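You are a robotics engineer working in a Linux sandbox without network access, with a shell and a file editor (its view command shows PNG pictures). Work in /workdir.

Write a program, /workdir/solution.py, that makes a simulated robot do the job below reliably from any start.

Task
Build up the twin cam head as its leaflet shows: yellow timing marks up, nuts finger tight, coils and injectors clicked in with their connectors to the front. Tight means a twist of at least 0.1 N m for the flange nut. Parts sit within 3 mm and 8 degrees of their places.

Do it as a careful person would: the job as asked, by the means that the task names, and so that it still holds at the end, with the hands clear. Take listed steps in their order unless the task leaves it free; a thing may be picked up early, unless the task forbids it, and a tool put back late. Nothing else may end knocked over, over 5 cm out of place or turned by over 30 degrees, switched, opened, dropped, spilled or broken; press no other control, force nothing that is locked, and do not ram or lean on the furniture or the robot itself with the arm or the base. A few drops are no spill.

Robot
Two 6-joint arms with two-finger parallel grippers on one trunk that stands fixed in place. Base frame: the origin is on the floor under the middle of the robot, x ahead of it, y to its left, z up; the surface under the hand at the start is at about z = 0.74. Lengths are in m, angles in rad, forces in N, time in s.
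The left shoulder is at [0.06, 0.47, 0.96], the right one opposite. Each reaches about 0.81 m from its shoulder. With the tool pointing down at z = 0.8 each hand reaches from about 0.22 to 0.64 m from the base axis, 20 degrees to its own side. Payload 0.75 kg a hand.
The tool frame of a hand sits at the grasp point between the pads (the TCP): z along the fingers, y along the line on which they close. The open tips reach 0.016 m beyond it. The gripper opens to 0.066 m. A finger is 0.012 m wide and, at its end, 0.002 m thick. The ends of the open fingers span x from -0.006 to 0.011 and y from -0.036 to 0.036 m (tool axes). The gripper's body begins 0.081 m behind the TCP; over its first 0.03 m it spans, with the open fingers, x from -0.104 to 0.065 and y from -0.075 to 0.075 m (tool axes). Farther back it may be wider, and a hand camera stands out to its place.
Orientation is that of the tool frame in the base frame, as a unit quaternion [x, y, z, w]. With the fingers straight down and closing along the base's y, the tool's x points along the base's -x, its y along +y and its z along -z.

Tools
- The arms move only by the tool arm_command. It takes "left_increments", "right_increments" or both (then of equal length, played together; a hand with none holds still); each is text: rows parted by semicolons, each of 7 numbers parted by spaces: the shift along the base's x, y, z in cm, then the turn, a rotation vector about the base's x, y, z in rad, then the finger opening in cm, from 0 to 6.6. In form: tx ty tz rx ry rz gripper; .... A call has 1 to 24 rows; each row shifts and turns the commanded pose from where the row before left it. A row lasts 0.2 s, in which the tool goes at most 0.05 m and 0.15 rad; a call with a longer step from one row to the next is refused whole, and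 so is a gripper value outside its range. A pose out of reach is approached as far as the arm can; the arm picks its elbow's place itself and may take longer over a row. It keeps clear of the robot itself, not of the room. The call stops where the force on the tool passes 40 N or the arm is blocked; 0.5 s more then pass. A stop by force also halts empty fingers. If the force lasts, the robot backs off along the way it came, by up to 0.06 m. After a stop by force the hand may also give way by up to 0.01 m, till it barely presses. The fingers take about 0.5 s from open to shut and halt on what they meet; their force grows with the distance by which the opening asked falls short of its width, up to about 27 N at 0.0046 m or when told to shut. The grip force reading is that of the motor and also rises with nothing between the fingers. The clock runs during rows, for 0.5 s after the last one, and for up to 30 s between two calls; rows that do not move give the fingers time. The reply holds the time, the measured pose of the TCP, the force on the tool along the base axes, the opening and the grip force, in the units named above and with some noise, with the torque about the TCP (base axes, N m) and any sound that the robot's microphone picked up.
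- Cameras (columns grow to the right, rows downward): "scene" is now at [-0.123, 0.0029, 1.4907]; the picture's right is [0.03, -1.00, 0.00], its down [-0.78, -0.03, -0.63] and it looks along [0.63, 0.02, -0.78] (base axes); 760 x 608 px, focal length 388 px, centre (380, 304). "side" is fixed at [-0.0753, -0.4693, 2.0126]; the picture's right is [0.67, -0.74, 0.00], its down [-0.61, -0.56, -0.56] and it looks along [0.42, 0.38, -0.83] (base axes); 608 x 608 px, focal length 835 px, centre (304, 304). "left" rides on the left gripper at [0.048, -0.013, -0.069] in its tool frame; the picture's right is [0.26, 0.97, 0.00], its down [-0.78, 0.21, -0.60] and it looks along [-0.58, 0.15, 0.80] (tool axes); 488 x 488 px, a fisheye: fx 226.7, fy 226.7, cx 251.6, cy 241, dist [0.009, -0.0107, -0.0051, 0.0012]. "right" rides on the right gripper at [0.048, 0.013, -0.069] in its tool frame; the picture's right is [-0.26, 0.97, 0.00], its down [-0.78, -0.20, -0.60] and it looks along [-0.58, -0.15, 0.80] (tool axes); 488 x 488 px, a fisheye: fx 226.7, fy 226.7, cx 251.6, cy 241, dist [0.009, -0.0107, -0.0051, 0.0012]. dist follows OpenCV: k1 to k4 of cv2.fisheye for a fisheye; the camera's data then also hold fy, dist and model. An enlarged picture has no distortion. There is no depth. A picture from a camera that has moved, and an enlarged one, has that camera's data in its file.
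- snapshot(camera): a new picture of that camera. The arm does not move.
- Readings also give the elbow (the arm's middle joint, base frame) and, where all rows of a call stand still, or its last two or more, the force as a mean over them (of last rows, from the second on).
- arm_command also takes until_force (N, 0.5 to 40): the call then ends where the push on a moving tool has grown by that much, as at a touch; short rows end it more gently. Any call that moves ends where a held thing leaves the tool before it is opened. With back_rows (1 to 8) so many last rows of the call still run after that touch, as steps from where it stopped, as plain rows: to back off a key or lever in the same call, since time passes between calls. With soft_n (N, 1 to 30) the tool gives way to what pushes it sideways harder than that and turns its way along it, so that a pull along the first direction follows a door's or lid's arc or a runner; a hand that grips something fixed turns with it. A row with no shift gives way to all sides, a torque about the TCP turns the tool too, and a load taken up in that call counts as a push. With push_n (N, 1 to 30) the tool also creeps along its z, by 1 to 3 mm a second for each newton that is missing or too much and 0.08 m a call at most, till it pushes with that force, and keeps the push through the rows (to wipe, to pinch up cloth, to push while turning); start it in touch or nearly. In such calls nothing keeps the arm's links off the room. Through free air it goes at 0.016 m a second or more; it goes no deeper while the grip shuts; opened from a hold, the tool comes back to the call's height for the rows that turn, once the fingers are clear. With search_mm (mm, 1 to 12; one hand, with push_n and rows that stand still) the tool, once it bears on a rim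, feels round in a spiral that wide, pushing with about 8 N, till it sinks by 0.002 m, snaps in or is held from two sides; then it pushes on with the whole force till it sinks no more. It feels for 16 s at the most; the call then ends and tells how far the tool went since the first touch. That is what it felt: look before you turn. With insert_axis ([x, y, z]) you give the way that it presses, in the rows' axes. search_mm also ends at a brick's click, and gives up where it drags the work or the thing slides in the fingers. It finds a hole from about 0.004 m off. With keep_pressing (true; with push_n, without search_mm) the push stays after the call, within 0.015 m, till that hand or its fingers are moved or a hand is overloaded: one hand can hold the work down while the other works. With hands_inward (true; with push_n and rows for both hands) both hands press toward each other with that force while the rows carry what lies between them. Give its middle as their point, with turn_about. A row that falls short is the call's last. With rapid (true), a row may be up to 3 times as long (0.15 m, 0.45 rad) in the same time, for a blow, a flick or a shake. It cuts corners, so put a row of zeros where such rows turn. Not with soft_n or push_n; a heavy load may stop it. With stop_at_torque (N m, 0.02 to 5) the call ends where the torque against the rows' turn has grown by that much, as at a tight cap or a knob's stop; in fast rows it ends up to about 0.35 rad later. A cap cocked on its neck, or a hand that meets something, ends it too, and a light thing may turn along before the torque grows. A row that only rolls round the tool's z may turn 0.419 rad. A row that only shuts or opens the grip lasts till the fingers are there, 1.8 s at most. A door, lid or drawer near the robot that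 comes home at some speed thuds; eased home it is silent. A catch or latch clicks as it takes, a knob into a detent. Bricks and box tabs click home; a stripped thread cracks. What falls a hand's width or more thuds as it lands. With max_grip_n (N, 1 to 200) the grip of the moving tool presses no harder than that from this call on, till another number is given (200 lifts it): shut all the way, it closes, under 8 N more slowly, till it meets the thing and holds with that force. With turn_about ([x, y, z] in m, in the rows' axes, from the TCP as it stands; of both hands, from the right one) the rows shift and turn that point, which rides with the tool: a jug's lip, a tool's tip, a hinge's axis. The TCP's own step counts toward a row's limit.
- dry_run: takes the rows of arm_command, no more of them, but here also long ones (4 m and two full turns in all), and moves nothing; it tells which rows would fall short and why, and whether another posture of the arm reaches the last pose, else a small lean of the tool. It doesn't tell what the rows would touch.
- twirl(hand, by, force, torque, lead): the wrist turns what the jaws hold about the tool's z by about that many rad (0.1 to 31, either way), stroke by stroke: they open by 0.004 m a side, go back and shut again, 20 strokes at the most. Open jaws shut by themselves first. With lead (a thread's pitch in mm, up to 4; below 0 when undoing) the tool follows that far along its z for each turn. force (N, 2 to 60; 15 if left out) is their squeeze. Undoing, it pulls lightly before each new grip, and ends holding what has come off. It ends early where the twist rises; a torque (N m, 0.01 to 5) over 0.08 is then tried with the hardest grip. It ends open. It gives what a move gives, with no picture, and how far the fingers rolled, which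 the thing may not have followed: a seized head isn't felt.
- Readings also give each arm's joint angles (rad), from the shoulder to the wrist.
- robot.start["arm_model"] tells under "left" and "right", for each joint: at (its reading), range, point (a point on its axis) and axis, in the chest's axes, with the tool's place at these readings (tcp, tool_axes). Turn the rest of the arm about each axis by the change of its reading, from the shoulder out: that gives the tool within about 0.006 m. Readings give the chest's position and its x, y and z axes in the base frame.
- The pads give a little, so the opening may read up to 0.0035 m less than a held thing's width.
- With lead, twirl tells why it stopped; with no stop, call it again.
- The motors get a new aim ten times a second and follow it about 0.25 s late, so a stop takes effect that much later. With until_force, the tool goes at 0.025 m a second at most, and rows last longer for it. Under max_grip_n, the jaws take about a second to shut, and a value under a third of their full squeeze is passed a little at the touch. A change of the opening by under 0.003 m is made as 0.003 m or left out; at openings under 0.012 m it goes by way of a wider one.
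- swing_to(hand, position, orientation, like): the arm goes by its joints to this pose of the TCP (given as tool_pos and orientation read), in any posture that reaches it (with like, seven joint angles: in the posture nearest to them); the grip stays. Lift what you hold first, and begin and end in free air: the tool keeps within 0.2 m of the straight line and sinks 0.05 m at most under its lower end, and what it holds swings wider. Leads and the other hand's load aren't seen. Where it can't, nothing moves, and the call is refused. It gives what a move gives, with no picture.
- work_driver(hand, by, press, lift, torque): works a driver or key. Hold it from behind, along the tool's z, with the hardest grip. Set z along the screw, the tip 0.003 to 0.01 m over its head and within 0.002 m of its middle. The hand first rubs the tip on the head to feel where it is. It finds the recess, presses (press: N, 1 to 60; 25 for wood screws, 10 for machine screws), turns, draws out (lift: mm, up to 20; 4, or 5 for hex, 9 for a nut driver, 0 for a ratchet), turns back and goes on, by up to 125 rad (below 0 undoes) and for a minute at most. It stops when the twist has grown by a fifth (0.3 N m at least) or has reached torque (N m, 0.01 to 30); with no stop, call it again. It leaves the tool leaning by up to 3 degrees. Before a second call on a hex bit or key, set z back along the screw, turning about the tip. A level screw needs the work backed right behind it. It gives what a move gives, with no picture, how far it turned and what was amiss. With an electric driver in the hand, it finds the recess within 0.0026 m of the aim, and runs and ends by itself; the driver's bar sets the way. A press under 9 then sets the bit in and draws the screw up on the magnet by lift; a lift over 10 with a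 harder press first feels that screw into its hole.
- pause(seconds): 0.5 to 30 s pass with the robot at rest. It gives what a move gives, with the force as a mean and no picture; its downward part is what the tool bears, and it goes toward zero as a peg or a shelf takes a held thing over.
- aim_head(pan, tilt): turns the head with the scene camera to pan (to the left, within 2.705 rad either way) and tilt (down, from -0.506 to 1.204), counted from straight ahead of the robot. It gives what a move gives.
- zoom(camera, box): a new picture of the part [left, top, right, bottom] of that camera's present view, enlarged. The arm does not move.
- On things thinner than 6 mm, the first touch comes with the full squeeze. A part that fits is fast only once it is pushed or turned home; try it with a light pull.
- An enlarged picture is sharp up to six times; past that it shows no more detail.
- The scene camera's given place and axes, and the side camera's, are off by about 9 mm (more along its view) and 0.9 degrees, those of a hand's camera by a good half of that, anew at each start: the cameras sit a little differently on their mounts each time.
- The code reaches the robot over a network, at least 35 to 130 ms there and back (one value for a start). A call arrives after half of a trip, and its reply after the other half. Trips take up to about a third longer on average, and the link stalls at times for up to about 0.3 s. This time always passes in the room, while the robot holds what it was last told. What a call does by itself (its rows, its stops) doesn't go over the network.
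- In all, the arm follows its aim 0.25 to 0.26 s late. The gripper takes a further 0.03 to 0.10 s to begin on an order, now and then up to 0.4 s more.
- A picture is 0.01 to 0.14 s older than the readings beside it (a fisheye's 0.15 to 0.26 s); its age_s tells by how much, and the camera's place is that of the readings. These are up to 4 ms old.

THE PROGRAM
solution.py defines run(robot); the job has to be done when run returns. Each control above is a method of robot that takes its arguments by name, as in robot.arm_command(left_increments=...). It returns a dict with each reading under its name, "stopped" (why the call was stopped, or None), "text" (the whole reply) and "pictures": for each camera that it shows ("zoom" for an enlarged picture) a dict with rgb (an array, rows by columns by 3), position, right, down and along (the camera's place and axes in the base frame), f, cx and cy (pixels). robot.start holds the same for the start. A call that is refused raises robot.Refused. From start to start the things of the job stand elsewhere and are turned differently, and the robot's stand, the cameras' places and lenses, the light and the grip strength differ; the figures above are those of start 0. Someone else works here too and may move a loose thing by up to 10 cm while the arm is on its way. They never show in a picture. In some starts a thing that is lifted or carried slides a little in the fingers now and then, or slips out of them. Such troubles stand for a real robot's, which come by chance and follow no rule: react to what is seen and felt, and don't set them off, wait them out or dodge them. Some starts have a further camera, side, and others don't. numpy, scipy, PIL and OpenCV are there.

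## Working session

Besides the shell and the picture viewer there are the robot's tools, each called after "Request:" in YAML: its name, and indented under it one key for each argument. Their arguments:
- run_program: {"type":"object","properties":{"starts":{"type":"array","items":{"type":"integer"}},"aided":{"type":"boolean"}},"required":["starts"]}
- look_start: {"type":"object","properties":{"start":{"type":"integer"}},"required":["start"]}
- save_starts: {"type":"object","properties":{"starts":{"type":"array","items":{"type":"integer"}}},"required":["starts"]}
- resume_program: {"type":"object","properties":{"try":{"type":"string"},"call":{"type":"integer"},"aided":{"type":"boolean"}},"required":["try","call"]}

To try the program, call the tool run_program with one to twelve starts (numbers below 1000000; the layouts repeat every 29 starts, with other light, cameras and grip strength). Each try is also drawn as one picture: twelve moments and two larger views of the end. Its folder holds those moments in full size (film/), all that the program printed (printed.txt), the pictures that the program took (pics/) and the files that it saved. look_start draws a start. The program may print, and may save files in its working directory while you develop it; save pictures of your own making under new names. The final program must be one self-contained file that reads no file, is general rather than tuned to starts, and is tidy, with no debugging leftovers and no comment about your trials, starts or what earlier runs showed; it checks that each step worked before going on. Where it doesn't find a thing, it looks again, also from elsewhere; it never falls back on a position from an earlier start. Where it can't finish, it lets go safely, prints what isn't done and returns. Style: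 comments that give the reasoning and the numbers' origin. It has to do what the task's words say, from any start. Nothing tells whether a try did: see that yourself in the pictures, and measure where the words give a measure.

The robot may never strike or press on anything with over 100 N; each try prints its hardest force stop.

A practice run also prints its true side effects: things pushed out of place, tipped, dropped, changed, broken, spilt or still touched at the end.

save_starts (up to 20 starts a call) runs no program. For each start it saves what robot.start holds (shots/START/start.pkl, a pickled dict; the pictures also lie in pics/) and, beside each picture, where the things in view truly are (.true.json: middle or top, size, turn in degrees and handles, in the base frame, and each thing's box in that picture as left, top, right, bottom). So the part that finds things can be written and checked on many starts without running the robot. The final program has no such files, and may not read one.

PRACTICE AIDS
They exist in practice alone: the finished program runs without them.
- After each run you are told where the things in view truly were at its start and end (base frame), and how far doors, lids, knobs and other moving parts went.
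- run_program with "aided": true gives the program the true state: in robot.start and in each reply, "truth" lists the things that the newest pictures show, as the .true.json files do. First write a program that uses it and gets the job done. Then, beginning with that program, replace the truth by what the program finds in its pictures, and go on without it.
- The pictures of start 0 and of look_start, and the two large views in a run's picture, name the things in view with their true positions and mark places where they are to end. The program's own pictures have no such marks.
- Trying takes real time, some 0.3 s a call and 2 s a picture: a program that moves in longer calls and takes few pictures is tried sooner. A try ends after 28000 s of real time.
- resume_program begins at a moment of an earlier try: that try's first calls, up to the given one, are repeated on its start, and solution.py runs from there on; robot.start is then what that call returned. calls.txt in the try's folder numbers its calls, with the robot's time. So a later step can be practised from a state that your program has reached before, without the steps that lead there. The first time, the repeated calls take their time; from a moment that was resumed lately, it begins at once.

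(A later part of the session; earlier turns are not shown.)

```bash
cd /workdir && cat src/e_arm.py src/h_parts.py
```

```text
# ---------------------------------------------------------------- the arms

class Calibration:
    """Where the hand truly is at given joint readings.  Nearly all of the error lies in the six
    joints' zeros, the arm's foot and the gripper's seat; these are learnt from the hand's pictures.

    The hand's frame lies midway between the middles of the fingertips, with the tool's axes."""

    DOUBTS = np.r_[np.array([2, 1.5, 2, 4, 3, 3]) * DEG, 13, 13, 5, np.array([0.4, 0.4, 1.2]) * DEG,
                   5, 5, 5, np.full(3, 1.2 * DEG)]
    REST = as_covariance([0.4] * 3 + [0.2 * DEG] * 3)      # what these 18 numbers leave unexplained
    TIPS = shift(5.5, 0, 15.5)

    def __init__(self, kinematics):
        self.kinematics = kinematics
        self.errors, self.covariance = np.zeros(18), np.diag(self.DOUBTS ** 2)
        self.sightings = []

    def parts(self):
        middle = pose((550, 0, 850))        # turning the foot about the work keeps its errors apart
        return middle @ from_six(self.errors[6:12]) @ inv(middle), self.TIPS @ from_six(self.errors[12:])

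    def predict(self, q):
        """The hand's pose, and how it changes (in its own axes) with each of the errors."""
        foot, seat = self.parts()
        tool, points, axes = self.kinematics.chain(q + self.errors[:6])
        T = foot @ tool @ seat
        points = apply(foot, np.vstack([points, [(550, 0, 850)] * 3]))
        axes = np.vstack([axes @ foot[:3, :3].T, np.eye(3)])
        R = T[:3, :3]
        turns = np.hstack([np.cross(axes, T[:3, 3] - points) @ R, axes @ R])
        return T, np.vstack([turns[:6], np.hstack([R, np.zeros((3, 3))]), turns[6:], np.eye(6)]).T

    def joints_for(self, hand, near):
        foot, seat = self.parts()
        q = self.kinematics.inverse(inv(foot) @ hand @ inv(seat), near + self.errors[:6])
        return None if q is None else q - self.errors[:6]

    def doubt(self, q):
        slopes = self.predict(q)[1]
        return slopes @ self.covariance @ slopes.T + self.REST

    def learn(self, q, hand, covariance):
        if len(self.sightings) >= 60:       # the most alike one goes, so that many postures keep their say
            del self.sightings[np.argmin([np.linalg.norm(s[0] - q) for s in self.sightings])]
        self.sightings.append((q, hand, np.linalg.inv(covariance + self.REST)))
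        for k in range(4 if len(self.sightings) < 8 else 1):
            normal, pull = np.diag(self.DOUBTS ** -2.0), -self.errors / self.DOUBTS ** 2
            for q, hand, weight in self.sightings:
                T, slopes = self.predict(q)
                miss = to_six(inv(T) @ hand)
                if k or len(self.sightings) >= 8:       # a picture that was misread loses its say
                    weight = weight / (1 + miss @ weight @ miss / 20)
                normal += slopes.T @ weight @ slopes
                pull += slopes.T @ weight @ miss
            self.covariance = np.linalg.inv(normal)
            self.errors = self.errors + self.covariance @ pull


class Trouble(Exception):
    """A step did not work out."""


class Drive:
    """The command of an arm's joints, and where it leaves them.

    Each joint is a spring with dry friction: it rests until its command has crossed a band whose
    middle is offset by the arm's weight.  The numbers are this type of arm's measured stiffness, sag and friction."""

    STIFFNESS = np.array([43, 265, 227, 37, 37, 10.4]) * 1000.0     # N mm per rad
    # The sag per mm of lever of the elbow, the wrist and the tool; the friction grows with it.
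    SAG = np.array([[0, 13.7, 0, 0, 0, 0], [0, 24, 24.7, 0, 0, 0], [0, 12.3, 12.7, 0, 17, 0]]) * 1e-6
    BAND, GROWTH = np.array([4.6, 1.4, 4.7, 1.7, 1.4, 5]) / 1000, np.array([0, 0.565, 0.33, 0, 0.4, 0])
    # Every shift lands a little off.  So does every turn, and that error stays till the next turn.
    SHIFT_SCATTER, TURN_SCATTER = 0.35, 0.003

    def __init__(self, kinematics, q):
        self.kinematics, self.load = kinematics, 0.0
        self.stray, self.scale = np.zeros(3), np.ones(6)
        self.covariance = np.diag(np.r_[np.zeros(9), 0.2, 0.05, 0.1, 0.2, 0.2, 0.1] ** 2)      # command, stray, scale
        self.lose(q)

    def slack(self, q):
        """The middle and the half width of each joint's band."""
        T, points, axes = self.kinematics.chain(q)
        levers = [np.sum(axes * np.cross(p - points, -Z), 1) for p in (points[2], points[4], T[:3, 3])]
        sag = -np.sum(self.SAG * levers, 0) - self.load * levers[2] / self.STIFFNESS
        return sag, (self.BAND + self.GROWTH * np.abs(sag)) * self.scale

    def strain(self, q):
        """The torque of the arm's weight and its load on the shoulder, in N m."""
        return -self.slack(q)[0][1] * self.STIFFNESS[1] / 1000

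    def to_joints(self, q):
        return np.linalg.inv(self.kinematics.jacobian(q)[1])

    def lead(self, q):
        """How far each joint's command lies from the middle of its band."""
        return self.command + self.to_joints(q)[:, 3:] @ self.stray - q - self.slack(q)[0]

    def forget(self, part, covariance):
        self.covariance[part], self.covariance[:, part] = 0, 0
        self.covariance[part, part] = covariance

    def lose(self, q):
        """The robot has changed the command by itself."""
        sag, band = self.slack(q)
        self.command = q + sag
        self.forget(slice(6), np.diag((2 * band + 0.005) ** 2))

    def carry(self, load, q):
        before = self.slack(q)[0]
        self.load = load
        self.covariance[:6, :6] += np.diag((0.3 * (self.slack(q)[0] - before)) ** 2)

    def sent(self, command, turned):
        drift = 0.0002 ** 2 + (0.003 * (command - self.command)) ** 2
        self.covariance += np.diag(np.r_[drift, np.zeros(3), np.full(6, 0.004 ** 2)])
        self.command = command
        if turned:
            self.stray = np.zeros(3)
            self.forget(slice(6, 9), np.eye(3) * self.TURN_SCATTER ** 2)

    def learn(self, q, ways):
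        """In free air every joint rests within its band, and one that has just crept along a known
        way (1 or -1) rests at its edge."""
        band, to_joints, lead = self.slack(q)[1], self.to_joints(q), self.lead(q)
        ways = np.where((ways == 0) & (np.abs(lead) > band), np.sign(lead), ways)
        used = np.flatnonzero(ways)
        slopes = np.c_[np.eye(6), to_joints[:, 3:], -np.diag(ways * band / self.scale)][used]
        noise = self.SHIFT_SCATTER ** 2 * to_joints[used, :3] @ to_joints[used, :3].T + 0.001 ** 2 * np.eye(len(used))
        miss, weight = (ways * band - lead)[used], np.linalg.inv(slopes @ self.covariance @ slopes.T + noise)
        note(surprise=(miss @ weight @ miss, len(used)))
        if miss @ weight @ miss > 40:       # either something bears on the arm or the command is off; the next move will tell
            self.covariance[used, used] += miss ** 2
            return
        gain = self.covariance @ slopes.T @ weight
        change = gain @ miss
        self.covariance -= gain @ slopes @ self.covariance
        self.command, self.stray = self.command + change[:6], self.stray + change[6:9]
        self.scale = np.clip(self.scale + change[9:], 0.6, 1.5)


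class Arm:
    """One arm with its gripper and camera."""

    def __init__(self, robot, side):
        self.robot, self.side, start = robot, side, robot.start
        chest = pose(np.array(start["chest position"]) * 1000, squared(np.array(start["chest axes"]).T))
        self.kinematics = Kinematics(start["arm_model"][side], chest)
        self.calibration = Calibration(self.kinematics)
        self.hand = Body("hand", np.eye(4))
        self.fingers = [Body("finger", np.eye(4), finger_shape(s), self.hand) for s in (-1, 1)]
        self.rest, self.rest_at = np.zeros(6), np.zeros(3)
        self.heard = ""         # the sounds since this was last cleared
        self.read(start)
        self.drive = Drive(self.kinematics, self.q)
        seen = start["pictures"][side]
        self.camera = Body("camera", inv(self.hand.T) @ camera_pose(seen), parent=self.hand)
        self.opening = min(self.width, 66.0)
        self.held = None
        self.random = np.random.default_rng(0)

    # -- where it is

    def read(self, reply):
        side = self.side
        self.reply = reply
        self.heard += str(reply.get("heard") or "")
        self.width = reply[side + "_gripper_width"] * 1000
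        self.force = np.array(reply[side + "_force"], float)
        for s, finger in zip((-1, 1), self.fingers):
            finger.T = shift(0, s * self.width / 2, 0)
        # The joint readings come in steps of 0.1 degree; the tool's position is ten times finer.
        q = np.array(reply[side + "_joint angles"])[JOINTS]
        tool = pose(np.array(reply[side + "_tool_pos"]) * 1000, Rotation.from_quat(reply[side + "_orientation"]).as_matrix())
        T, J = self.kinematics.jacobian(q)
        weighted = J.T * np.repeat([(0.0006 / 0.08) ** 2, 1], 3)
        self.q = q + np.linalg.solve(weighted @ J + np.eye(6), weighted @ difference(tool, T))
        T = self.calibration.predict(self.q)[0]
        self.hand.T = T @ from_six(self.rest_near(T))

    def rest_near(self, T):
        """What the last picture showed beyond the calibration holds only near where it was taken."""
        return self.rest * np.exp(-(np.linalg.norm(T[:3, 3] - self.rest_at) / 120) ** 2)

    def seen(self, covariance):
        """A picture has just put the hand where it truly is."""
        if covariance is not None:
            self.calibration.learn(self.q, self.hand.T.copy(), covariance)
        self.rest = to_six(inv(self.calibration.predict(self.q)[0]) @ self.hand.T)
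        self.rest_at = self.hand.T[:3, 3].copy()

    def joints_for(self, hand, near=None):
        return self.calibration.joints_for(hand @ inv(from_six(self.rest_near(hand))), self.q if near is None else near)

    # -- moving

    def play(self, steps, command, hold=2, opening=None, **options):
        """Send these steps of the commanded pose, which end at that command of the joints.  Given
        an opening, the fingers go there first."""
        rows = [np.r_[s[:3] / 10, s[3:]] for s in steps] + [np.zeros(6)] * hold
        if opening is not None:
            self.opening, rows = opening, [np.zeros(6)] + rows
        short = False
        for first in range(0, len(rows), 24):
            text = ";".join(" ".join(f"{v:.5f}" for v in (*row, self.opening / 10)) for row in rows[first:first + 24])
            self.read(self.robot.arm_command(**{self.side + "_increments": text}, **options))
            if self.held and self.width < min(self.held.widths) - 4.5:
                self.lost()
            if self.reply["stopped"]:
                log('   STOPPED', self.reply["stopped"], self.force)
                self.drive.lose(self.q)
                return False
            short |= "out of reach" in self.reply["text"]
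        self.drive.sent(command, np.abs(rows)[:, 3:].sum() > 0.01)
        if short:
            log('   SHORT')
            self.drive.lose(self.q)
        return True

    def lost(self):
        part, self.held = self.held, None
        part.attach(None)
        log('   LOST', part.name, six(to_six(part.T)), self.reply["stopped"], self.reply.get("heard"), 't', self.reply['t'])
        if not part.placed:         # it lies about where it came from, or else below
            near = np.linalg.norm((part.T - part.home)[:2, 3]) < 60
            part.T, part.fallen = part.home if near else part.on_bench(part.T, part.centre[:2]), True
        self.drive.carry(0.0, self.q)
        self.drive.lose(self.q)
        raise Trouble(f"the {part.name} slipped out of the fingers")

    def steps_through(self, commands, longest=49):
        poses = [self.kinematics.forward(c) for c in commands]
        steps = []
        for before, after in zip(poses, poses[1:]):
            step = difference(after, before)
            n = int(max(np.linalg.norm(step[:3]) / longest, np.linalg.norm(step[3:]) / 0.148)) + 1
            steps += [step / n] * n
        return steps

    def spared(self, poses):
        """Under a camshaft the shoulder stalls when it has to rise against more than 10.4 N m.  Beyond
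        9.8 N m it is kept from rising, and the elbow and wrist do the lifting by rolling the shaft."""
        def rolled(angle):
            return T @ self.held.T @ turn(angle * Y) @ inv(self.held.T)

        def shoulder(angle):
            found = self.joints_for(rolled(angle), q)
            return np.inf if found is None else found[1]

        q, roll, result = self.q, 0.0, []
        for k, T in enumerate(poses + poses[-1:] * 30):
            spare = 9.8 - self.drive.strain(q)
            if k >= len(poses) and (roll == 0 or spare < 0):
                break
            highest = q[1] - (0.008 + 0.016 * spare) * (spare > 0)
            low, roll = max(0.0, roll - 0.06), roll + 0.3
            if shoulder(low) >= highest:
                roll = low
            while roll - low > 1e-5:
                middle = (low + roll) / 2
                low, roll = (low, middle) if shoulder(middle) >= highest else (middle, roll)
            result.append(rolled(roll))
            q = self.joints_for(result[-1], q)
            if q is None:
                break
        return result

    def follow(self, poses, free=True, push=np.zeros(6), longest=49, **options):
        """Take the hand through these poses, one a row, with a steady push (N and N mm) if asked.
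        Each joint's slack is taken up as it sets off or turns back."""
        drive, path = self.drive, [self.q]
        commands, lead = [drive.command], drive.lead(self.q)
        poses = self.spared(poses) if drive.load > 3 else poses
        for T in poses:
            q = self.joints_for(T, path[-1])
            if q is None and T is not poses[-1]:        # as when it sets off from the very end of its reach
                continue
            if q is None or np.abs(q - path[-1]).max() > 0.9 or q[4] < min(0, self.q[4] - 0.1):     # the wrist must not fold over
                raise Trouble(f"the {self.side} arm does not reach {T[:3, 3].round()}")
            sag, band = drive.slack(q)
            lead = np.clip(np.clip(lead, -band, band) + band * (q - path[-1]) / 0.001, -band, band)
            commands.append(q + sag + lead + self.kinematics.jacobian(q)[1].T @ push / drive.STIFFNESS)
            path.append(q)
        done = self.play(self.steps_through(commands, longest), commands[-1], **options)
        if free and not done:
            raise Trouble(f"the {self.side} arm was stopped on its way")
        if free:                # a fast joint overshoots its edge
            gentle = np.abs(np.diff(path, axis=0)).max() < 0.03
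            drive.learn(self.q, np.sign(lead) * (gentle & (np.sign(lead) * (self.q - path[0]) > 0.003) & (np.abs(lead) >= band)))
        return done

    def go(self, *goals, pace=30.0, **options):
        """Straight from goal to goal at so many mm a row, easing in and out.  Under a load a jerk
< truncated lines 298-373 >
...0, over=None):
        """Push down at a point of the hand with so many N, and sideways in a circle with so many.  Given
        a pose, the hand is drawn back over it.  A plain shift would skid outwards, as the wrist gives way
        more than the shoulder; and of what the shoulder and elbow are asked, four fifths arrive."""
        q = self.q if over is None else self.joints_for(shift(z=self.hand.T[2, 3] - over[2, 3]) @ over)
        q = self.q if q is None else q
        drive, (T, J) = self.drive, self.kinematics.jacobian(q)
        (sag, band), lever = drive.slack(q), apply(self.hand.T, point) - self.hand.T[:3, 3] + T[:3, :3] @ Calibration.TIPS[:3, 3]
        angles = np.arange(9) * np.pi / 4 if round else []
        commands = [drive.command]
        for force in [(0, 0, -down / 2), *[(round * np.cos(a), round * np.sin(a), -down) for a in angles], (0, 0, -down)]:
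            spring = J.T @ np.r_[force, np.cross(lever, force)] / drive.STIFFNESS / (1, 0.8, 0.8, 1, 1, 1)
            commands.append(q + sag + spring + np.clip(5 * spring, -band, band))
        return self.play(self.steps_through(commands), commands[-1])

    def snap_in(self, point, forces):
        """Push down harder and harder till a snap is heard, then ease off."""
        start = self.hand.T
        for force in forces:
            if "snap" not in self.heard:
                self.press(point, force, over=start)
                log('   press', force, six(difference(self.hand.T, start)), self.force, self.heard)
        self.press(point, 1, over=start)

    def bear(self, load):
        """Stand still with the joints' springs carrying so many N at the fingers, and no more."""
        self.drive.carry(load, self.q)
        commands = [self.drive.command, self.q + self.drive.slack(self.q)[0]]
        return self.play(self.steps_through(commands), commands[-1])

    def grip(self, opening, **options):
        return self.play([], self.drive.command, opening=opening, **options)

    # -- looking

    def snapshot(self):
        """The picture is a quarter of a second old, so the arm must have come to rest first."""
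        self.read(self.robot.pause(seconds=0.5))
        return View(self.robot.snapshot(camera=self.side)["pictures"][self.side], self.camera)

    def zoom(self, view, middle, span):
        return zoom(self.robot, self.side, view, middle, span)


def camera_pose(picture):
    axes = np.array([picture["right"], picture["down"], picture["along"]]).T
    return pose(np.array(picture["position"]) * 1000, squared(axes))


def zoom(robot, name, view, middle, span):
    """An enlarged picture, so many pixels of the view wide, round that pixel."""
    half = np.array([1, view.size[1] / view.size[0]]) * span / 2
    middle = np.clip(middle, half, view.size - half)
    box = [float(v) for v in np.r_[middle - half, middle + half]]
    return View(robot.zoom(camera=name, box=box)["pictures"]["zoom"], view.camera)


# ---------------------------------------------------------------- the loose parts

def hold(point, tilt, azimuth=0.0):
    """The hand's pose with the lowest spot of its pads at that point."""
    return pose(point, aim(azimuth * DEG, tilt * DEG)) @ shift(x=-4 * np.clip(tilt / 25, -1, 1))


def spins(count):
    return [turn(2 * np.pi * k / count * Z) for k in range(count)]


def flip(z):
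    """End for end, about that height."""
    return shift(z=2 * z) @ turn(np.pi * Y)


class Part(Body):
    """A loose thing, with the grasps (poses of the hand in its frame) to fetch it and to fit it."""

    turns = spins(1)        # those that leave it looking the same
    axis = Z                # about which it may roll when it lies on its side
    weight = 0.0            # in N, where the joints feel it
    height = 0.0            # of the middle of its top over its origin
    length = 0.0            # by which it reaches below its origin
    pitch = 0.0             # by which its y rises when it lies on the bench
    stage_yaw = 0.0         # how it is put down for the left hand
    lying = (2, 2, 0.3, 0.003, 0.003, 0.05)        # doubts about its pose before it is picked up
    gripped = (1, 0.5, 1, 0.02, 0.04, 0.03)        # and in the fingers
    slid = 0                # wider ones, for when it has slid there
    leeway = np.inf         # how far it may slide there and still be fitted
    plain = 0.6             # the least share of its edges that shows when it is there
    crisp = 0.45            # and how well their directions then agree; less where they are short and close together
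    stances = ()            # the poses in which it stands on the bench by itself
    fetch = []
    # For when it has fallen: the range of its axis' slopes, its rolls about that axis that look much alike, the
    # leans at which it may be let go (all angles in degrees) and the heights at which it is then gripped.
    slopes, rolls, leans, waists = (0, 90), spins(1), (0,), ()
    sides = 24              # from how many sides it can be gripped
    swerve = 360            # the range of turns on the bench in which it is then looked for
    narrow = 0              # the fingers' opening where there is little room
    placed = False          # whether it has been let go at its seat
    fallen = False          # whether it has dropped or toppled since it was last seen
    askew = False           # whether it rests otherwise than upright in its holder or on the bench
    ready = False           # whether it was last taken in a grasp that will do at its seat
    misses, tried = 0, ()   # how often a hand has come for it in vain, and in which poses

    def __init__(self, T=np.eye(4), parent=None):
        super().__init__(self.name, T, self.shape, parent)
        points = self.shape.rows[:, :3]
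        self.middle = (points.min(0) + points.max(0)) / 2
        self.reach = np.linalg.norm(points - self.middle, axis=1).max()
        self.rise = min(self.reach, 55)     # how high its middle can lie over what it rests on
        self.home = self.world      # where it was last picked up
        self.origin = self.centre   # where its middle was at first
        self.before = None          # the last overview in which it lay there

    @property
    def centre(self):
        return apply(self.world, self.middle)

    @property
    def top(self):
        return apply(self.world, self.height * Z)

    def on_bench(self, T, spot=(0, 0)):
        """Turned like T, with its middle over that spot and its lowest corner on the bench."""
        T = shift(*spot, 0) @ shift(*-apply(T, self.middle)) @ T
        return shift(z=BENCH - apply(T, self.shape.corners)[:, 2].min()) @ T

    def attitudes(self):
        """The turns in which it may have come to rest, so close that its ends are off by about 3 mm at most."""
        step = 90 / np.ceil(max(6, self.reach / 3.6))
        level = pose(matrix=np.array([self.axis, *plane_axes(self.axis)]))
        heading = np.arctan2(*(self.T[:3, :3] @ self.axis)[1::-1])
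        for slope in step * np.arange(np.floor(self.slopes[0] / step), self.slopes[1] / step + 0.5) * DEG:
            for yaw in np.linspace(-0.5, 0.5, max(5, int(self.swerve * np.cos(slope) / step)), endpoint=False):
                yield turn((heading + yaw * self.swerve * DEG) * Z) @ turn(-slope * Y) @ level

    def settle(self, others):
        """A pose that is nearly upright on the bare bench is made exactly so."""
        flat = self.on_bench(turn(azimuth_of(self.T) * Z) @ turn(self.pitch * X), self.centre[:2])
        corners = apply(flat, self.shape.corners)
        self.askew = np.abs(corners - apply(self.T, self.shape.corners)).max() > 3 or clearance(corners, others, bench=False) < 0
        self.T = self.T if self.askew else flat

    def doubts(self):
        """How far it may lie from its believed pose."""
        return np.r_[1.2, 1.2, 1.2, np.full(3, min(0.03, 1.2 / self.reach)) + 0.04 * self.axis] if self.askew else self.lying

    def agrees(self, view):
        """Whether its colours in this view fit its pose."""
        return True

    def sketch(self, views):
        """The views and the shape that serve best for a first, coarse search."""
        return views, self.shape

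    def collides(self, others):
        """Whether it would lie inside another thing.  The fixtures' holes are not drawn, so there only its middle counts."""
        parts = [b for b in others if isinstance(b, Part)]
        return (min(clearance(self.centre[None], others), clearance(skin(self), parts, bench=False)) < -3.5
                or any(np.linalg.norm(part.centre - self.centre) < 8 for part in parts))

    def keel(self, grasp):
        """The frame, in its own, whose y is the axis about which this grasp can right it."""
        return turn((azimuth_of(grasp) if abs(grasp[2, 1]) < 0.7 else np.arctan2(grasp[1, 2], grasp[0, 2])) * Z)

    def righting_grasps(self):
        """Across its waists at any tilt and from any side; a short part also between its ends."""
        grasps = [pose(waist * Z, aim(0, tilt * DEG)) @ shift(z=deep)
                  for waist in self.waists for tilt in range(-176, 180, 8) for deep in (self.widths[0] / 8, 1)]
        if not self.length:
            grasps += [pose(self.middle, rot(way * 90 * DEG * X)) @ shift(z=deep) for way in (-1, 1) for deep in (4, 0)]
        return [S @ grasp for grasp in grasps for S in spins(self.sides)]


class Tappet(Part):
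    name, shape, turns, widths, opening = "tappet", tappet_shape(), spins(24), (27.9, TAPPET_HEIGHT), 38
    height, stances = TAPPET_HEIGHT, standing(15, 15)
    lying, gripped, plain = (1.5, 1.5, 0.3, 0.005, 0.005, 0.001), (1, 1, 1, 0.04, 0.04, 0.001), 0.55
    rolls, leans, waists, narrow = [np.eye(4), flip(12)], (0, 10, 20, 90), (12,), 34
    fetch = [hold((0, 0, 12), tilt) for tilt in (0, 10, 20, 30)]
    fit = [hold((0, 0, 15), tilt) for tilt in range(10, 46, 5)]


def shaft_grasp(tilt, lean, way):
    """Across the coloured band, the fingers tipped round the shaft and leaning that way along it."""
    along = unit((np.tan(tilt * DEG), way * np.tan(lean * DEG), -1))
    closing = way * unit(np.cross(Y, along))
    return pose((0, 2, 0), np.c_[np.cross(closing, along), closing, along]) @ shift(z=7)


class Camshaft(Part):
    name, shape, widths, opening, weight = "camshaft", camshaft_shape(), (21,), 34, 6.0
    height, axis = 10.5, Y
    pitch = 4 * DEG         # it lies on its sprocket and its last cam
    rolls, leans, swerve = [turn(angle * DEG * Y) for angle in range(0, 360, 20)], range(0, 121, 10), 100
    slopes, narrow, crisp = (-22, 26), 30, 0.33
    lying, gripped, plain = (2, 2, 1, 0.01, 0.08, 0.02), (1, 1, 1, 0.04, 0.04, 0.02), 0.55
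    fetch = [shaft_grasp(tilt, lean, 1) for tilt in (46, 41, 36) for lean in (0, 5, 10)]
    fit = [shaft_grasp(tilt, lean, -1) for tilt in (40, 36, 32, 28) for lean in (0, 5, 10)]

    def agrees(self, view):
        """Whether the timing mark is at its place.  It is the sprocket's one bright tooth, 12 degrees wide;
        the others only glint.  Glare may bleach it, so its hue is no help."""
        angles = np.arange(-180, 180, 2) * DEG
        radials = np.c_[np.sin(angles), 0 * angles, np.cos(angles)]
        rim = apply(self.world, 122 * Y + 29 * radials)
        pixels = view.project(rim)
        facing = np.sum(unit(view.camera.world[:3, 3] - rim) * (radials @ self.world[:3, :3].T), 1) * view.contains(pixels)
        bright = minimum_filter1d(view.colours(pixels)[:, :2].mean(1) * (facing > 0.35), 4, mode="wrap")
        if bright.max() > 100:
            return bright[np.abs(angles) < 14 * DEG].max() > 0.9 * bright.max()
        return facing[angles == 0][0] < 0.55

    def keel(self, grasp):
        return np.eye(4)

    def righting_grasps(self):
        return [turn(tilt * DEG * Y) @ shaft_grasp(0, lean, way)
                for tilt in range(0, 360, 6) for lean in (0, 15) for way in (-1, 1)]


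class Bridge(Part):
    name, shape, turns, widths, opening, weight = "bridge", bridge_shape(), spins(2), (18,), 32, 1.0
    height, stage_yaw, axis, stances = BRIDGE_HEIGHT, -30 * DEG, X, standing(3, 180)
    lying, gripped, plain = (2.5, 2.5, 0.5, 0.003, 0.003, 0.03), (1, 0.5, 1, 0.02, 0.04, 0.015), 0.7
    fetch = [hold((x, 0, 6), tilt) for x in (0, 20, -20) for tilt in (0, 10, 20, 30)]
    fit = [hold((x, 0, 8), tilt) for x in (0, -10, -20) for tilt in range(10, 47, 6)]
    rolls = [shift(z=9) @ turn(k * 90 * DEG * X) @ shift(z=-9) for k in range(4)]
    # Its section is square, so from 35 degrees it drops back; the lower finger then has little room.
    slopes, leans, narrow = (0, 40), (0, 35, 90, 125, 180), 24

    def keel(self, grasp):
        return turn(90 * DEG * Z)

    def righting_grasps(self):
        return [roll @ S @ hold((x, 0, 7), tilt) for roll in self.rolls for S in self.turns
                for x in (0, 24, -24, 68, -68) for tilt in (0, 15, 30)]


def nut_grasp(tilt):
    return hold((tilt / 28, 0, 4.5), tilt)


class Nut(Part):
    name, shape, turns, widths, opening = "nut", nut_shape(), spins(6), (NUT_FLATS, 15), 26
    height, stage_yaw, stances = NUT_HEIGHT, -30 * DEG, standing(15, 60)
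    # The camera sees a held nut edge on, which tells less of its distance and tilt than is known from the grasp.
    lying, gripped, plain = (2, 2, 0.3, 0.003, 0.003, 0.1), (0.3, 0.4, 1, 0.008, 0.005, 0.02), 0.55
    slid, leeway = (1, 1, 3, 0.015, 0.012, 0.05), 2.7
    slopes, rolls, leans, waists, sides, narrow = (-90, 90), spins(18)[:3], (0, 10, 20, 30, 100), (7,), 12, 23
    fetch = [hold((0, 0, 5.5), tilt) for tilt in (0, 10, 20, 30)]


class Injector(Part):
    name, shape, widths, opening = "injector", injector_shape(), (17.4,), 28
    lying, gripped, crisp = (1.5, 1.5, 1, 0.02, 0.02, 0.05), (1, 0.5, 1, 0.03, 0.03, 0.03), 0.33
    length, depth = INJECTOR_LENGTH, 16.0       # how deep its tip goes in
    rolls = [S @ F for S in spins(10) for F in (np.eye(4), flip(-29))]
    slopes, leans, waists, narrow = (-40, 90), (0, 90), (-44, -34, -18), 24
    # With steeper fingers the camera would miss its tip.
    fit = [hold((0, 0, -25), tilt, azimuth) for azimuth in (0, -12, 12) for tilt in range(25, 46, 5)]

    def sketch(self, views):
        """Its many short edges blur into each other, but its body is the one green thing about."""
        green, body = [copy.copy(view) for view in views], Shape(2)
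        for view in green:
            r, g, b = np.dsplit(view.smooth, 3)
            view.smooth = np.repeat(np.clip(1000 * ((g - np.maximum(r, b)) / (g + 15) - 0.08), 0, 150), 3, 2)
        body.rod(-45.4 * Z, -11.8 * Z, 8.85)
        return green, body.done()


class Coil(Part):
    name, shape, widths, opening = "coil", coil_shape(), (21, 29.5), 43
    lying, gripped = Injector.lying, Injector.gripped
    length, depth = COIL_LENGTH, 59.5
    slopes, rolls, leans, waists, narrow = (-35, 90), spins(12), (0, 88), (-58, -32, -11), 35
    fit = [hold((0, 0, -14), tilt) for tilt in range(25, 51, 5)]
```

```bash
cd /workdir && sed -n 296,375p src/e_arm.py && cat src/g_plan.py && cat sub.py
```

```text
    def go(self, *goals, pace=30.0, **options):
        """Straight from goal to goal at so many mm a row, easing in and out.  Under a load a jerk
        shows as a force, and the stop that follows would let the arm sag, so it goes slower then."""
        poses, before, pace = [], self.hand.T, min(pace, 13 if self.drive.load else pace)
        for goal in goals:
            way = difference(goal, before)
            rows = max(np.linalg.norm(way[:3]) / pace, np.linalg.norm(way[3:]) / min(0.11, pace / 150))
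            n = int(np.ceil(rows + 1.5)) if rows > 0.3 else 1
            pacing = np.minimum(np.minimum(np.arange(n, 0, -1) / 3, np.arange(1, n + 1) / 2), 1)
            poses += [moved(before, way * s) for s in np.cumsum(pacing) / pacing.sum()]
            before = goal
        return self.follow(poses, longest=49 if self.drive.load > 3 else min(49, 1.6 * pace), **options)

    def orbit(self, start, point, angle, drop=0.0, **options):
        """Swing the hand from that pose round the vertical through a point."""
        n = int(abs(angle) / 0.125) + 2
        pacing = np.minimum(np.minimum(np.arange(n, 0, -1), np.arange(1, n + 1)) / 2, 1)
        poses = [shift(z=-drop * s) @ about(point, angle * s) @ start for s in np.cumsum(pacing) / pacing.sum()]
        return self.follow(poses, **options)

    def slide(self, points, by, upright=0.5, pace=6.0, free=True, **options):
        """Shift these points of the hand by rows that don't turn, as they land the most precisely.
        Each row is the one of many that is expected to miss least, given the scatter and the slack;
        a miss in height counts `upright` times as much as one across."""
        drive, points = self.drive, np.reshape(points, (-1, 3))
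        by = np.broadcast_to(by, points.shape)
        n = max(1, int(np.ceil(np.linalg.norm(by.mean(0)) / pace)))
        q, before, command, lead, steps = self.q, self.q, drive.command, drive.lead(self.q), []
        start = apply(self.calibration.predict(q)[0], points)
        band, to_joints = drive.slack(q)[1], drive.to_joints(q)
        errors = self.random.multivariate_normal(np.zeros(9), drive.covariance[:9, :9], 24, check_valid="ignore")
        errors[:, :6] /= np.maximum(errors[:, :6].std(0) / 0.002, 1)     # in great doubt it would stay put, and never learn
        scatter = errors[:, :6] + np.c_[self.random.normal(0, drive.SHIFT_SCATTER, (24, 3)), errors[:, 6:]] @ to_joints.T
        scatter = np.vstack([scatter, -scatter])[:, None]
        weights = np.tile((1, 1, upright), len(points)) / np.sqrt(len(points))
        for k in range(1, n + 1):
            T, slopes = self.calibration.predict(q)
            wanted = start + by * k / n - apply(T, points)
            effect = np.vstack([T[:3, :3] @ (slopes[:3, :6] + np.cross(slopes[3:, :6].T, p).T) for p in points])
            to_joints, step = drive.to_joints(command)[:, :3], wanted.mean(0)
            for spread in (16, 8, 3, 1.2, 0.5):
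                tries = np.vstack([step, step + self.random.normal(0, spread, (200, 3))])
                total = lead + scatter + tries @ to_joints.T
                misses = ((total - np.clip(total, -band, band)) @ effect.T - wanted.ravel()) * weights
                step = tries[np.argmin(np.sum(misses ** 2, 2).mean(0) + 0.001 * np.sum((tries - wanted.mean(0)) ** 2, 1))]
            total = lead + to_joints @ step
            lead = np.clip(total, -band, band)
            q = q + total - lead
            command = self.kinematics.inverse(shift(*step) @ self.kinematics.forward(command), command)
            if command is None:
                drive.lose(self.q)
                raise Trouble(f"the {self.side} arm is at the end of its reach")
            steps.append(np.r_[step, 0, 0, 0])
        asked = command - drive.command
        done = self.play(steps, command, **options)
        note(slide=(by.mean(0), (apply(self.calibration.predict(q)[0], points) - start).mean(0), (apply(self.calibration.predict(self.q)[0], points) - start).mean(0), free))
        if done and free:       # the reading of a joint at rest wavers by 0.002 rad, and gives a little to its spring
            drive.learn(self.q, np.sign(asked) * (np.sign(asked) * (self.q - before - 0.08 * asked) > 0.002))
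        return done

    def sink(self, points, goals, within, above=0.0, back=Z, tries=10):
        """Bring these points of the hand down to a little above their goals and that near across.
        The way is corrected while going down, since joints that keep their way are the most exact."""
        owed, before, rise = 0.0, np.inf, 0.0
        for k in range(tries):
            misses = np.reshape(goals - apply(self.hand.T, points), (-1, 3))
            across = misses - np.outer(misses @ back, back)
            height = -np.max(misses @ back) - above
            off = np.linalg.norm(across.mean(0)) > within * (1 + (k / tries) ** 2)
            if not off and -1.0 < height < 1.3:
                return True
            owed, before = (owed - rise) * (height > before + rise / 5 and rise < 0), height
            rise = -max(height * 0.6, min(height, 2.5)) if height > 0.5 else 0.5 - height + 2.5 * (off and k < tries - 2)
            if owed > 9 or not self.slide(points, across + rise * back):      # more than friction can swallow: it is blocked
                break
        return False

    def press(self, point, down, round=0.0, over=None):
        """Push down at a point of the hand with so many N, and sideways in a circle with so many.  Given
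        a pose, the hand is drawn back over it.  A plain shift would skid outwards, as the wrist gives way


# ---------------------------------------------------------------- room for the hand

BENCH = 740.0
NEAREST, FARTHEST = 200.0, 740.0    # the hands reach the bench between these x


def box_points(xs, ys, zs, step=12):
    lines = [np.linspace(a, b, int(abs(b - a) / step) + 2) for a, b in (xs, ys, zs)]
    points = np.array(list(itertools.product(*lines)))
    return points[np.any((points == points.min(0)) | (points == points.max(0)), 1)]


def hand_points(arm, opening):
    """Points on the hand's skin: the fingers, their rail, the fisheye, the bracket opposite and the wrist."""
    points = []
    for side, back in itertools.product((-1, 1), (0, 4, 8, 13, 19, 26, 34, 43, 52, 65, 80)):
        front, rear = 5.2 + 0.193 * back, -5.2 - 0.339 * back
        for x, y in itertools.product(np.linspace(front, rear, 4), (0.094 * back, 0.8 + 0.488 * back)):
            points.append((x, side * (opening / 2 + y), -back))
    lens = arm.camera.T[1, 3]
    boxes = [((-40, 22), (-75, 75), (-130, -88)),
             ((30, 54), (lens - 14, lens + 14), (-96, -78)), ((22, 60), (lens - 20, lens + 20), (-125, -96)),
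             ((-112, -40), (-30, 30), (-150, -98)),
             ((-36, 24), (-30, 30), (-240, -130))]
    return np.vstack([points, *(box_points(*box) for box in boxes)])


def skin(body):
    """Points on a body's edges, round faces and corners, in its parent's frame."""
    rows = body.shape.rows
    round_rows = rows[rows[:, 7] > 0]
    rings = [polygon(r[:3], r[7], 6, r[3:6]) for r in round_rows]
    return apply(body.T, np.vstack([rows[rows[:, 7] == 0, :3], *rings, *body.shape.corners]))


def gaps(points, bodies, most=30.0, bench=True):
    """The distance from each of these points to the bodies and the bench."""
    least = np.minimum(most, points[:, 2] - BENCH) if bench else np.full(len(points), float(most))
    for body in bodies:
        local = apply(inv(body.world), points)
        low, high = local.min(0), local.max(0)
        for normals, offsets, middle, radius in body.shape.solids:
            if np.linalg.norm(middle - np.clip(middle, low, high)) < radius + most:
                least = np.minimum(least, (normals @ local.T - offsets[:, None]).max(0))
    return least


def clearance(points, bodies, most=30.0, bench=True):
    return gaps(points, bodies, most, bench).min()


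def posture(arm, hand):
    """The joints for this pose of the hand, with the elbow up and the wrist bent down."""
    away = hand[:3, 3] - arm.kinematics.shoulder
    waist = np.arctan2(away[1], away[0]) * arm.kinematics.axes[0][2]
    roll = wrap(np.arctan2(away[1], away[0]) - np.arctan2(-hand[0, 1], hand[1, 1])) * arm.kinematics.axes[0][2]
    return arm.joints_for(hand, np.array([waist, 0.4, 1.4, 0, 0.9, roll]))


def ease(arm, hand):
    """How comfortably the arm reaches a pose: 1 well, 0 barely, less not at all.  A stretched elbow
    and a straight wrist both blow up the scatter of the commands, and the robot keeps the wrist
    (215 mm behind the fingertips) out of the 175 mm in front of its trunk, and the fingers' rail 15 mm more."""
    q = posture(arm, hand)
    if q is None:
        return -1.0
    nearest = np.min(apply(hand, [(0, 0, -215), (0, -65, -115), (0, 65, -115)])[:, 0] - (0, 15, 15))
    return min((q[2] - 0.35) / 0.45, (q[4] - 0.15) / 0.35, (2.3 - abs(q[3])) / 0.5, (2.85 - abs(q[5])) / 0.4,
               (arm.kinematics.high[1] - 0.05 - q[1]) / 0.1, (nearest - 175) / 30, 1.0)


def within_reach(arm, hand):
    """This pose, tipped about the fingertips as little as makes it easy to reach."""
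    away = hand[:3, 3] - arm.kinematics.shoulder
    axis = unit(np.cross(away, Z))
    poses = [moved(hand, np.r_[0, 0, 0, axis * angle * DEG]) for angle in (0, 3, -3, 6, -6, 10, -10, 15, -15, 21, -21, 28, -28)]
    return next((T for T in poses if ease(arm, T) > 0.2), hand)


def poses_along(*stops):
    """Poses on the straight ways from stop to stop, 15 mm or 0.1 rad apart at most."""
    for a, b in zip(stops, stops[1:]):
        way = difference(b, a)
        for s in np.linspace(0, 1, int(np.linalg.norm(way[:3]) / 15 + np.linalg.norm(way[3:]) / 0.1) + 2):
            yield moved(a, way * s)


def travel(arm, goal, obstacles):
    """Up, across and down to the goal, no higher than clears the obstacles.  Where the wrist would
    come straight or run into its stop on the straight way across, the joints turn evenly instead."""
    def clear(*stops):
        return all(clearance(apply(T, points), obstacles) > 12 for T in poses_along(*stops))

    points = hand_points(arm, max(arm.width, arm.opening))
    if arm.held:
        points = np.vstack([points, skin(arm.held)])
    start, obstacles = arm.hand.T, [b for b in obstacles if b is not arm.held]
    for height in np.arange(min(start[2, 3], goal[2, 3]), 1100, 15):
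        stops = [within_reach(arm, shift(z=height - T[2, 3]) @ T) if T[2, 3] < height else T for T in (start, goal)]
        if clear(*stops):
            eases, ends = [ease(arm, T) for T in poses_along(*stops)], [posture(arm, T) for T in stops]
            if min(eases) < min(0.35, eases[0], eases[-1]) - 0.05 and all(q is not None for q in ends):
                between = np.linspace(*ends, int(np.ptp(ends, axis=0).max() / 0.6) + 3)[1:-1]
                stops[1:1] = [arm.calibration.predict(q)[0] for q in between]
            if len(stops) == 2 or clear(*stops):
                break
    arm.go(*[T for T in stops if T is not start and T is not goal], goal)
def sub(f,a,b):
    s=open(f).read(); assert s.count(a)==1,(f,a,s.count(a)); open(f,'w').write(s.replace(a,b))
def between(f,a,b,new):
    s=open(f).read(); i=s.index(a); j=s.index(b,i) if b else len(s); open(f,'w').write(s[:i]+new+s[j:])
```

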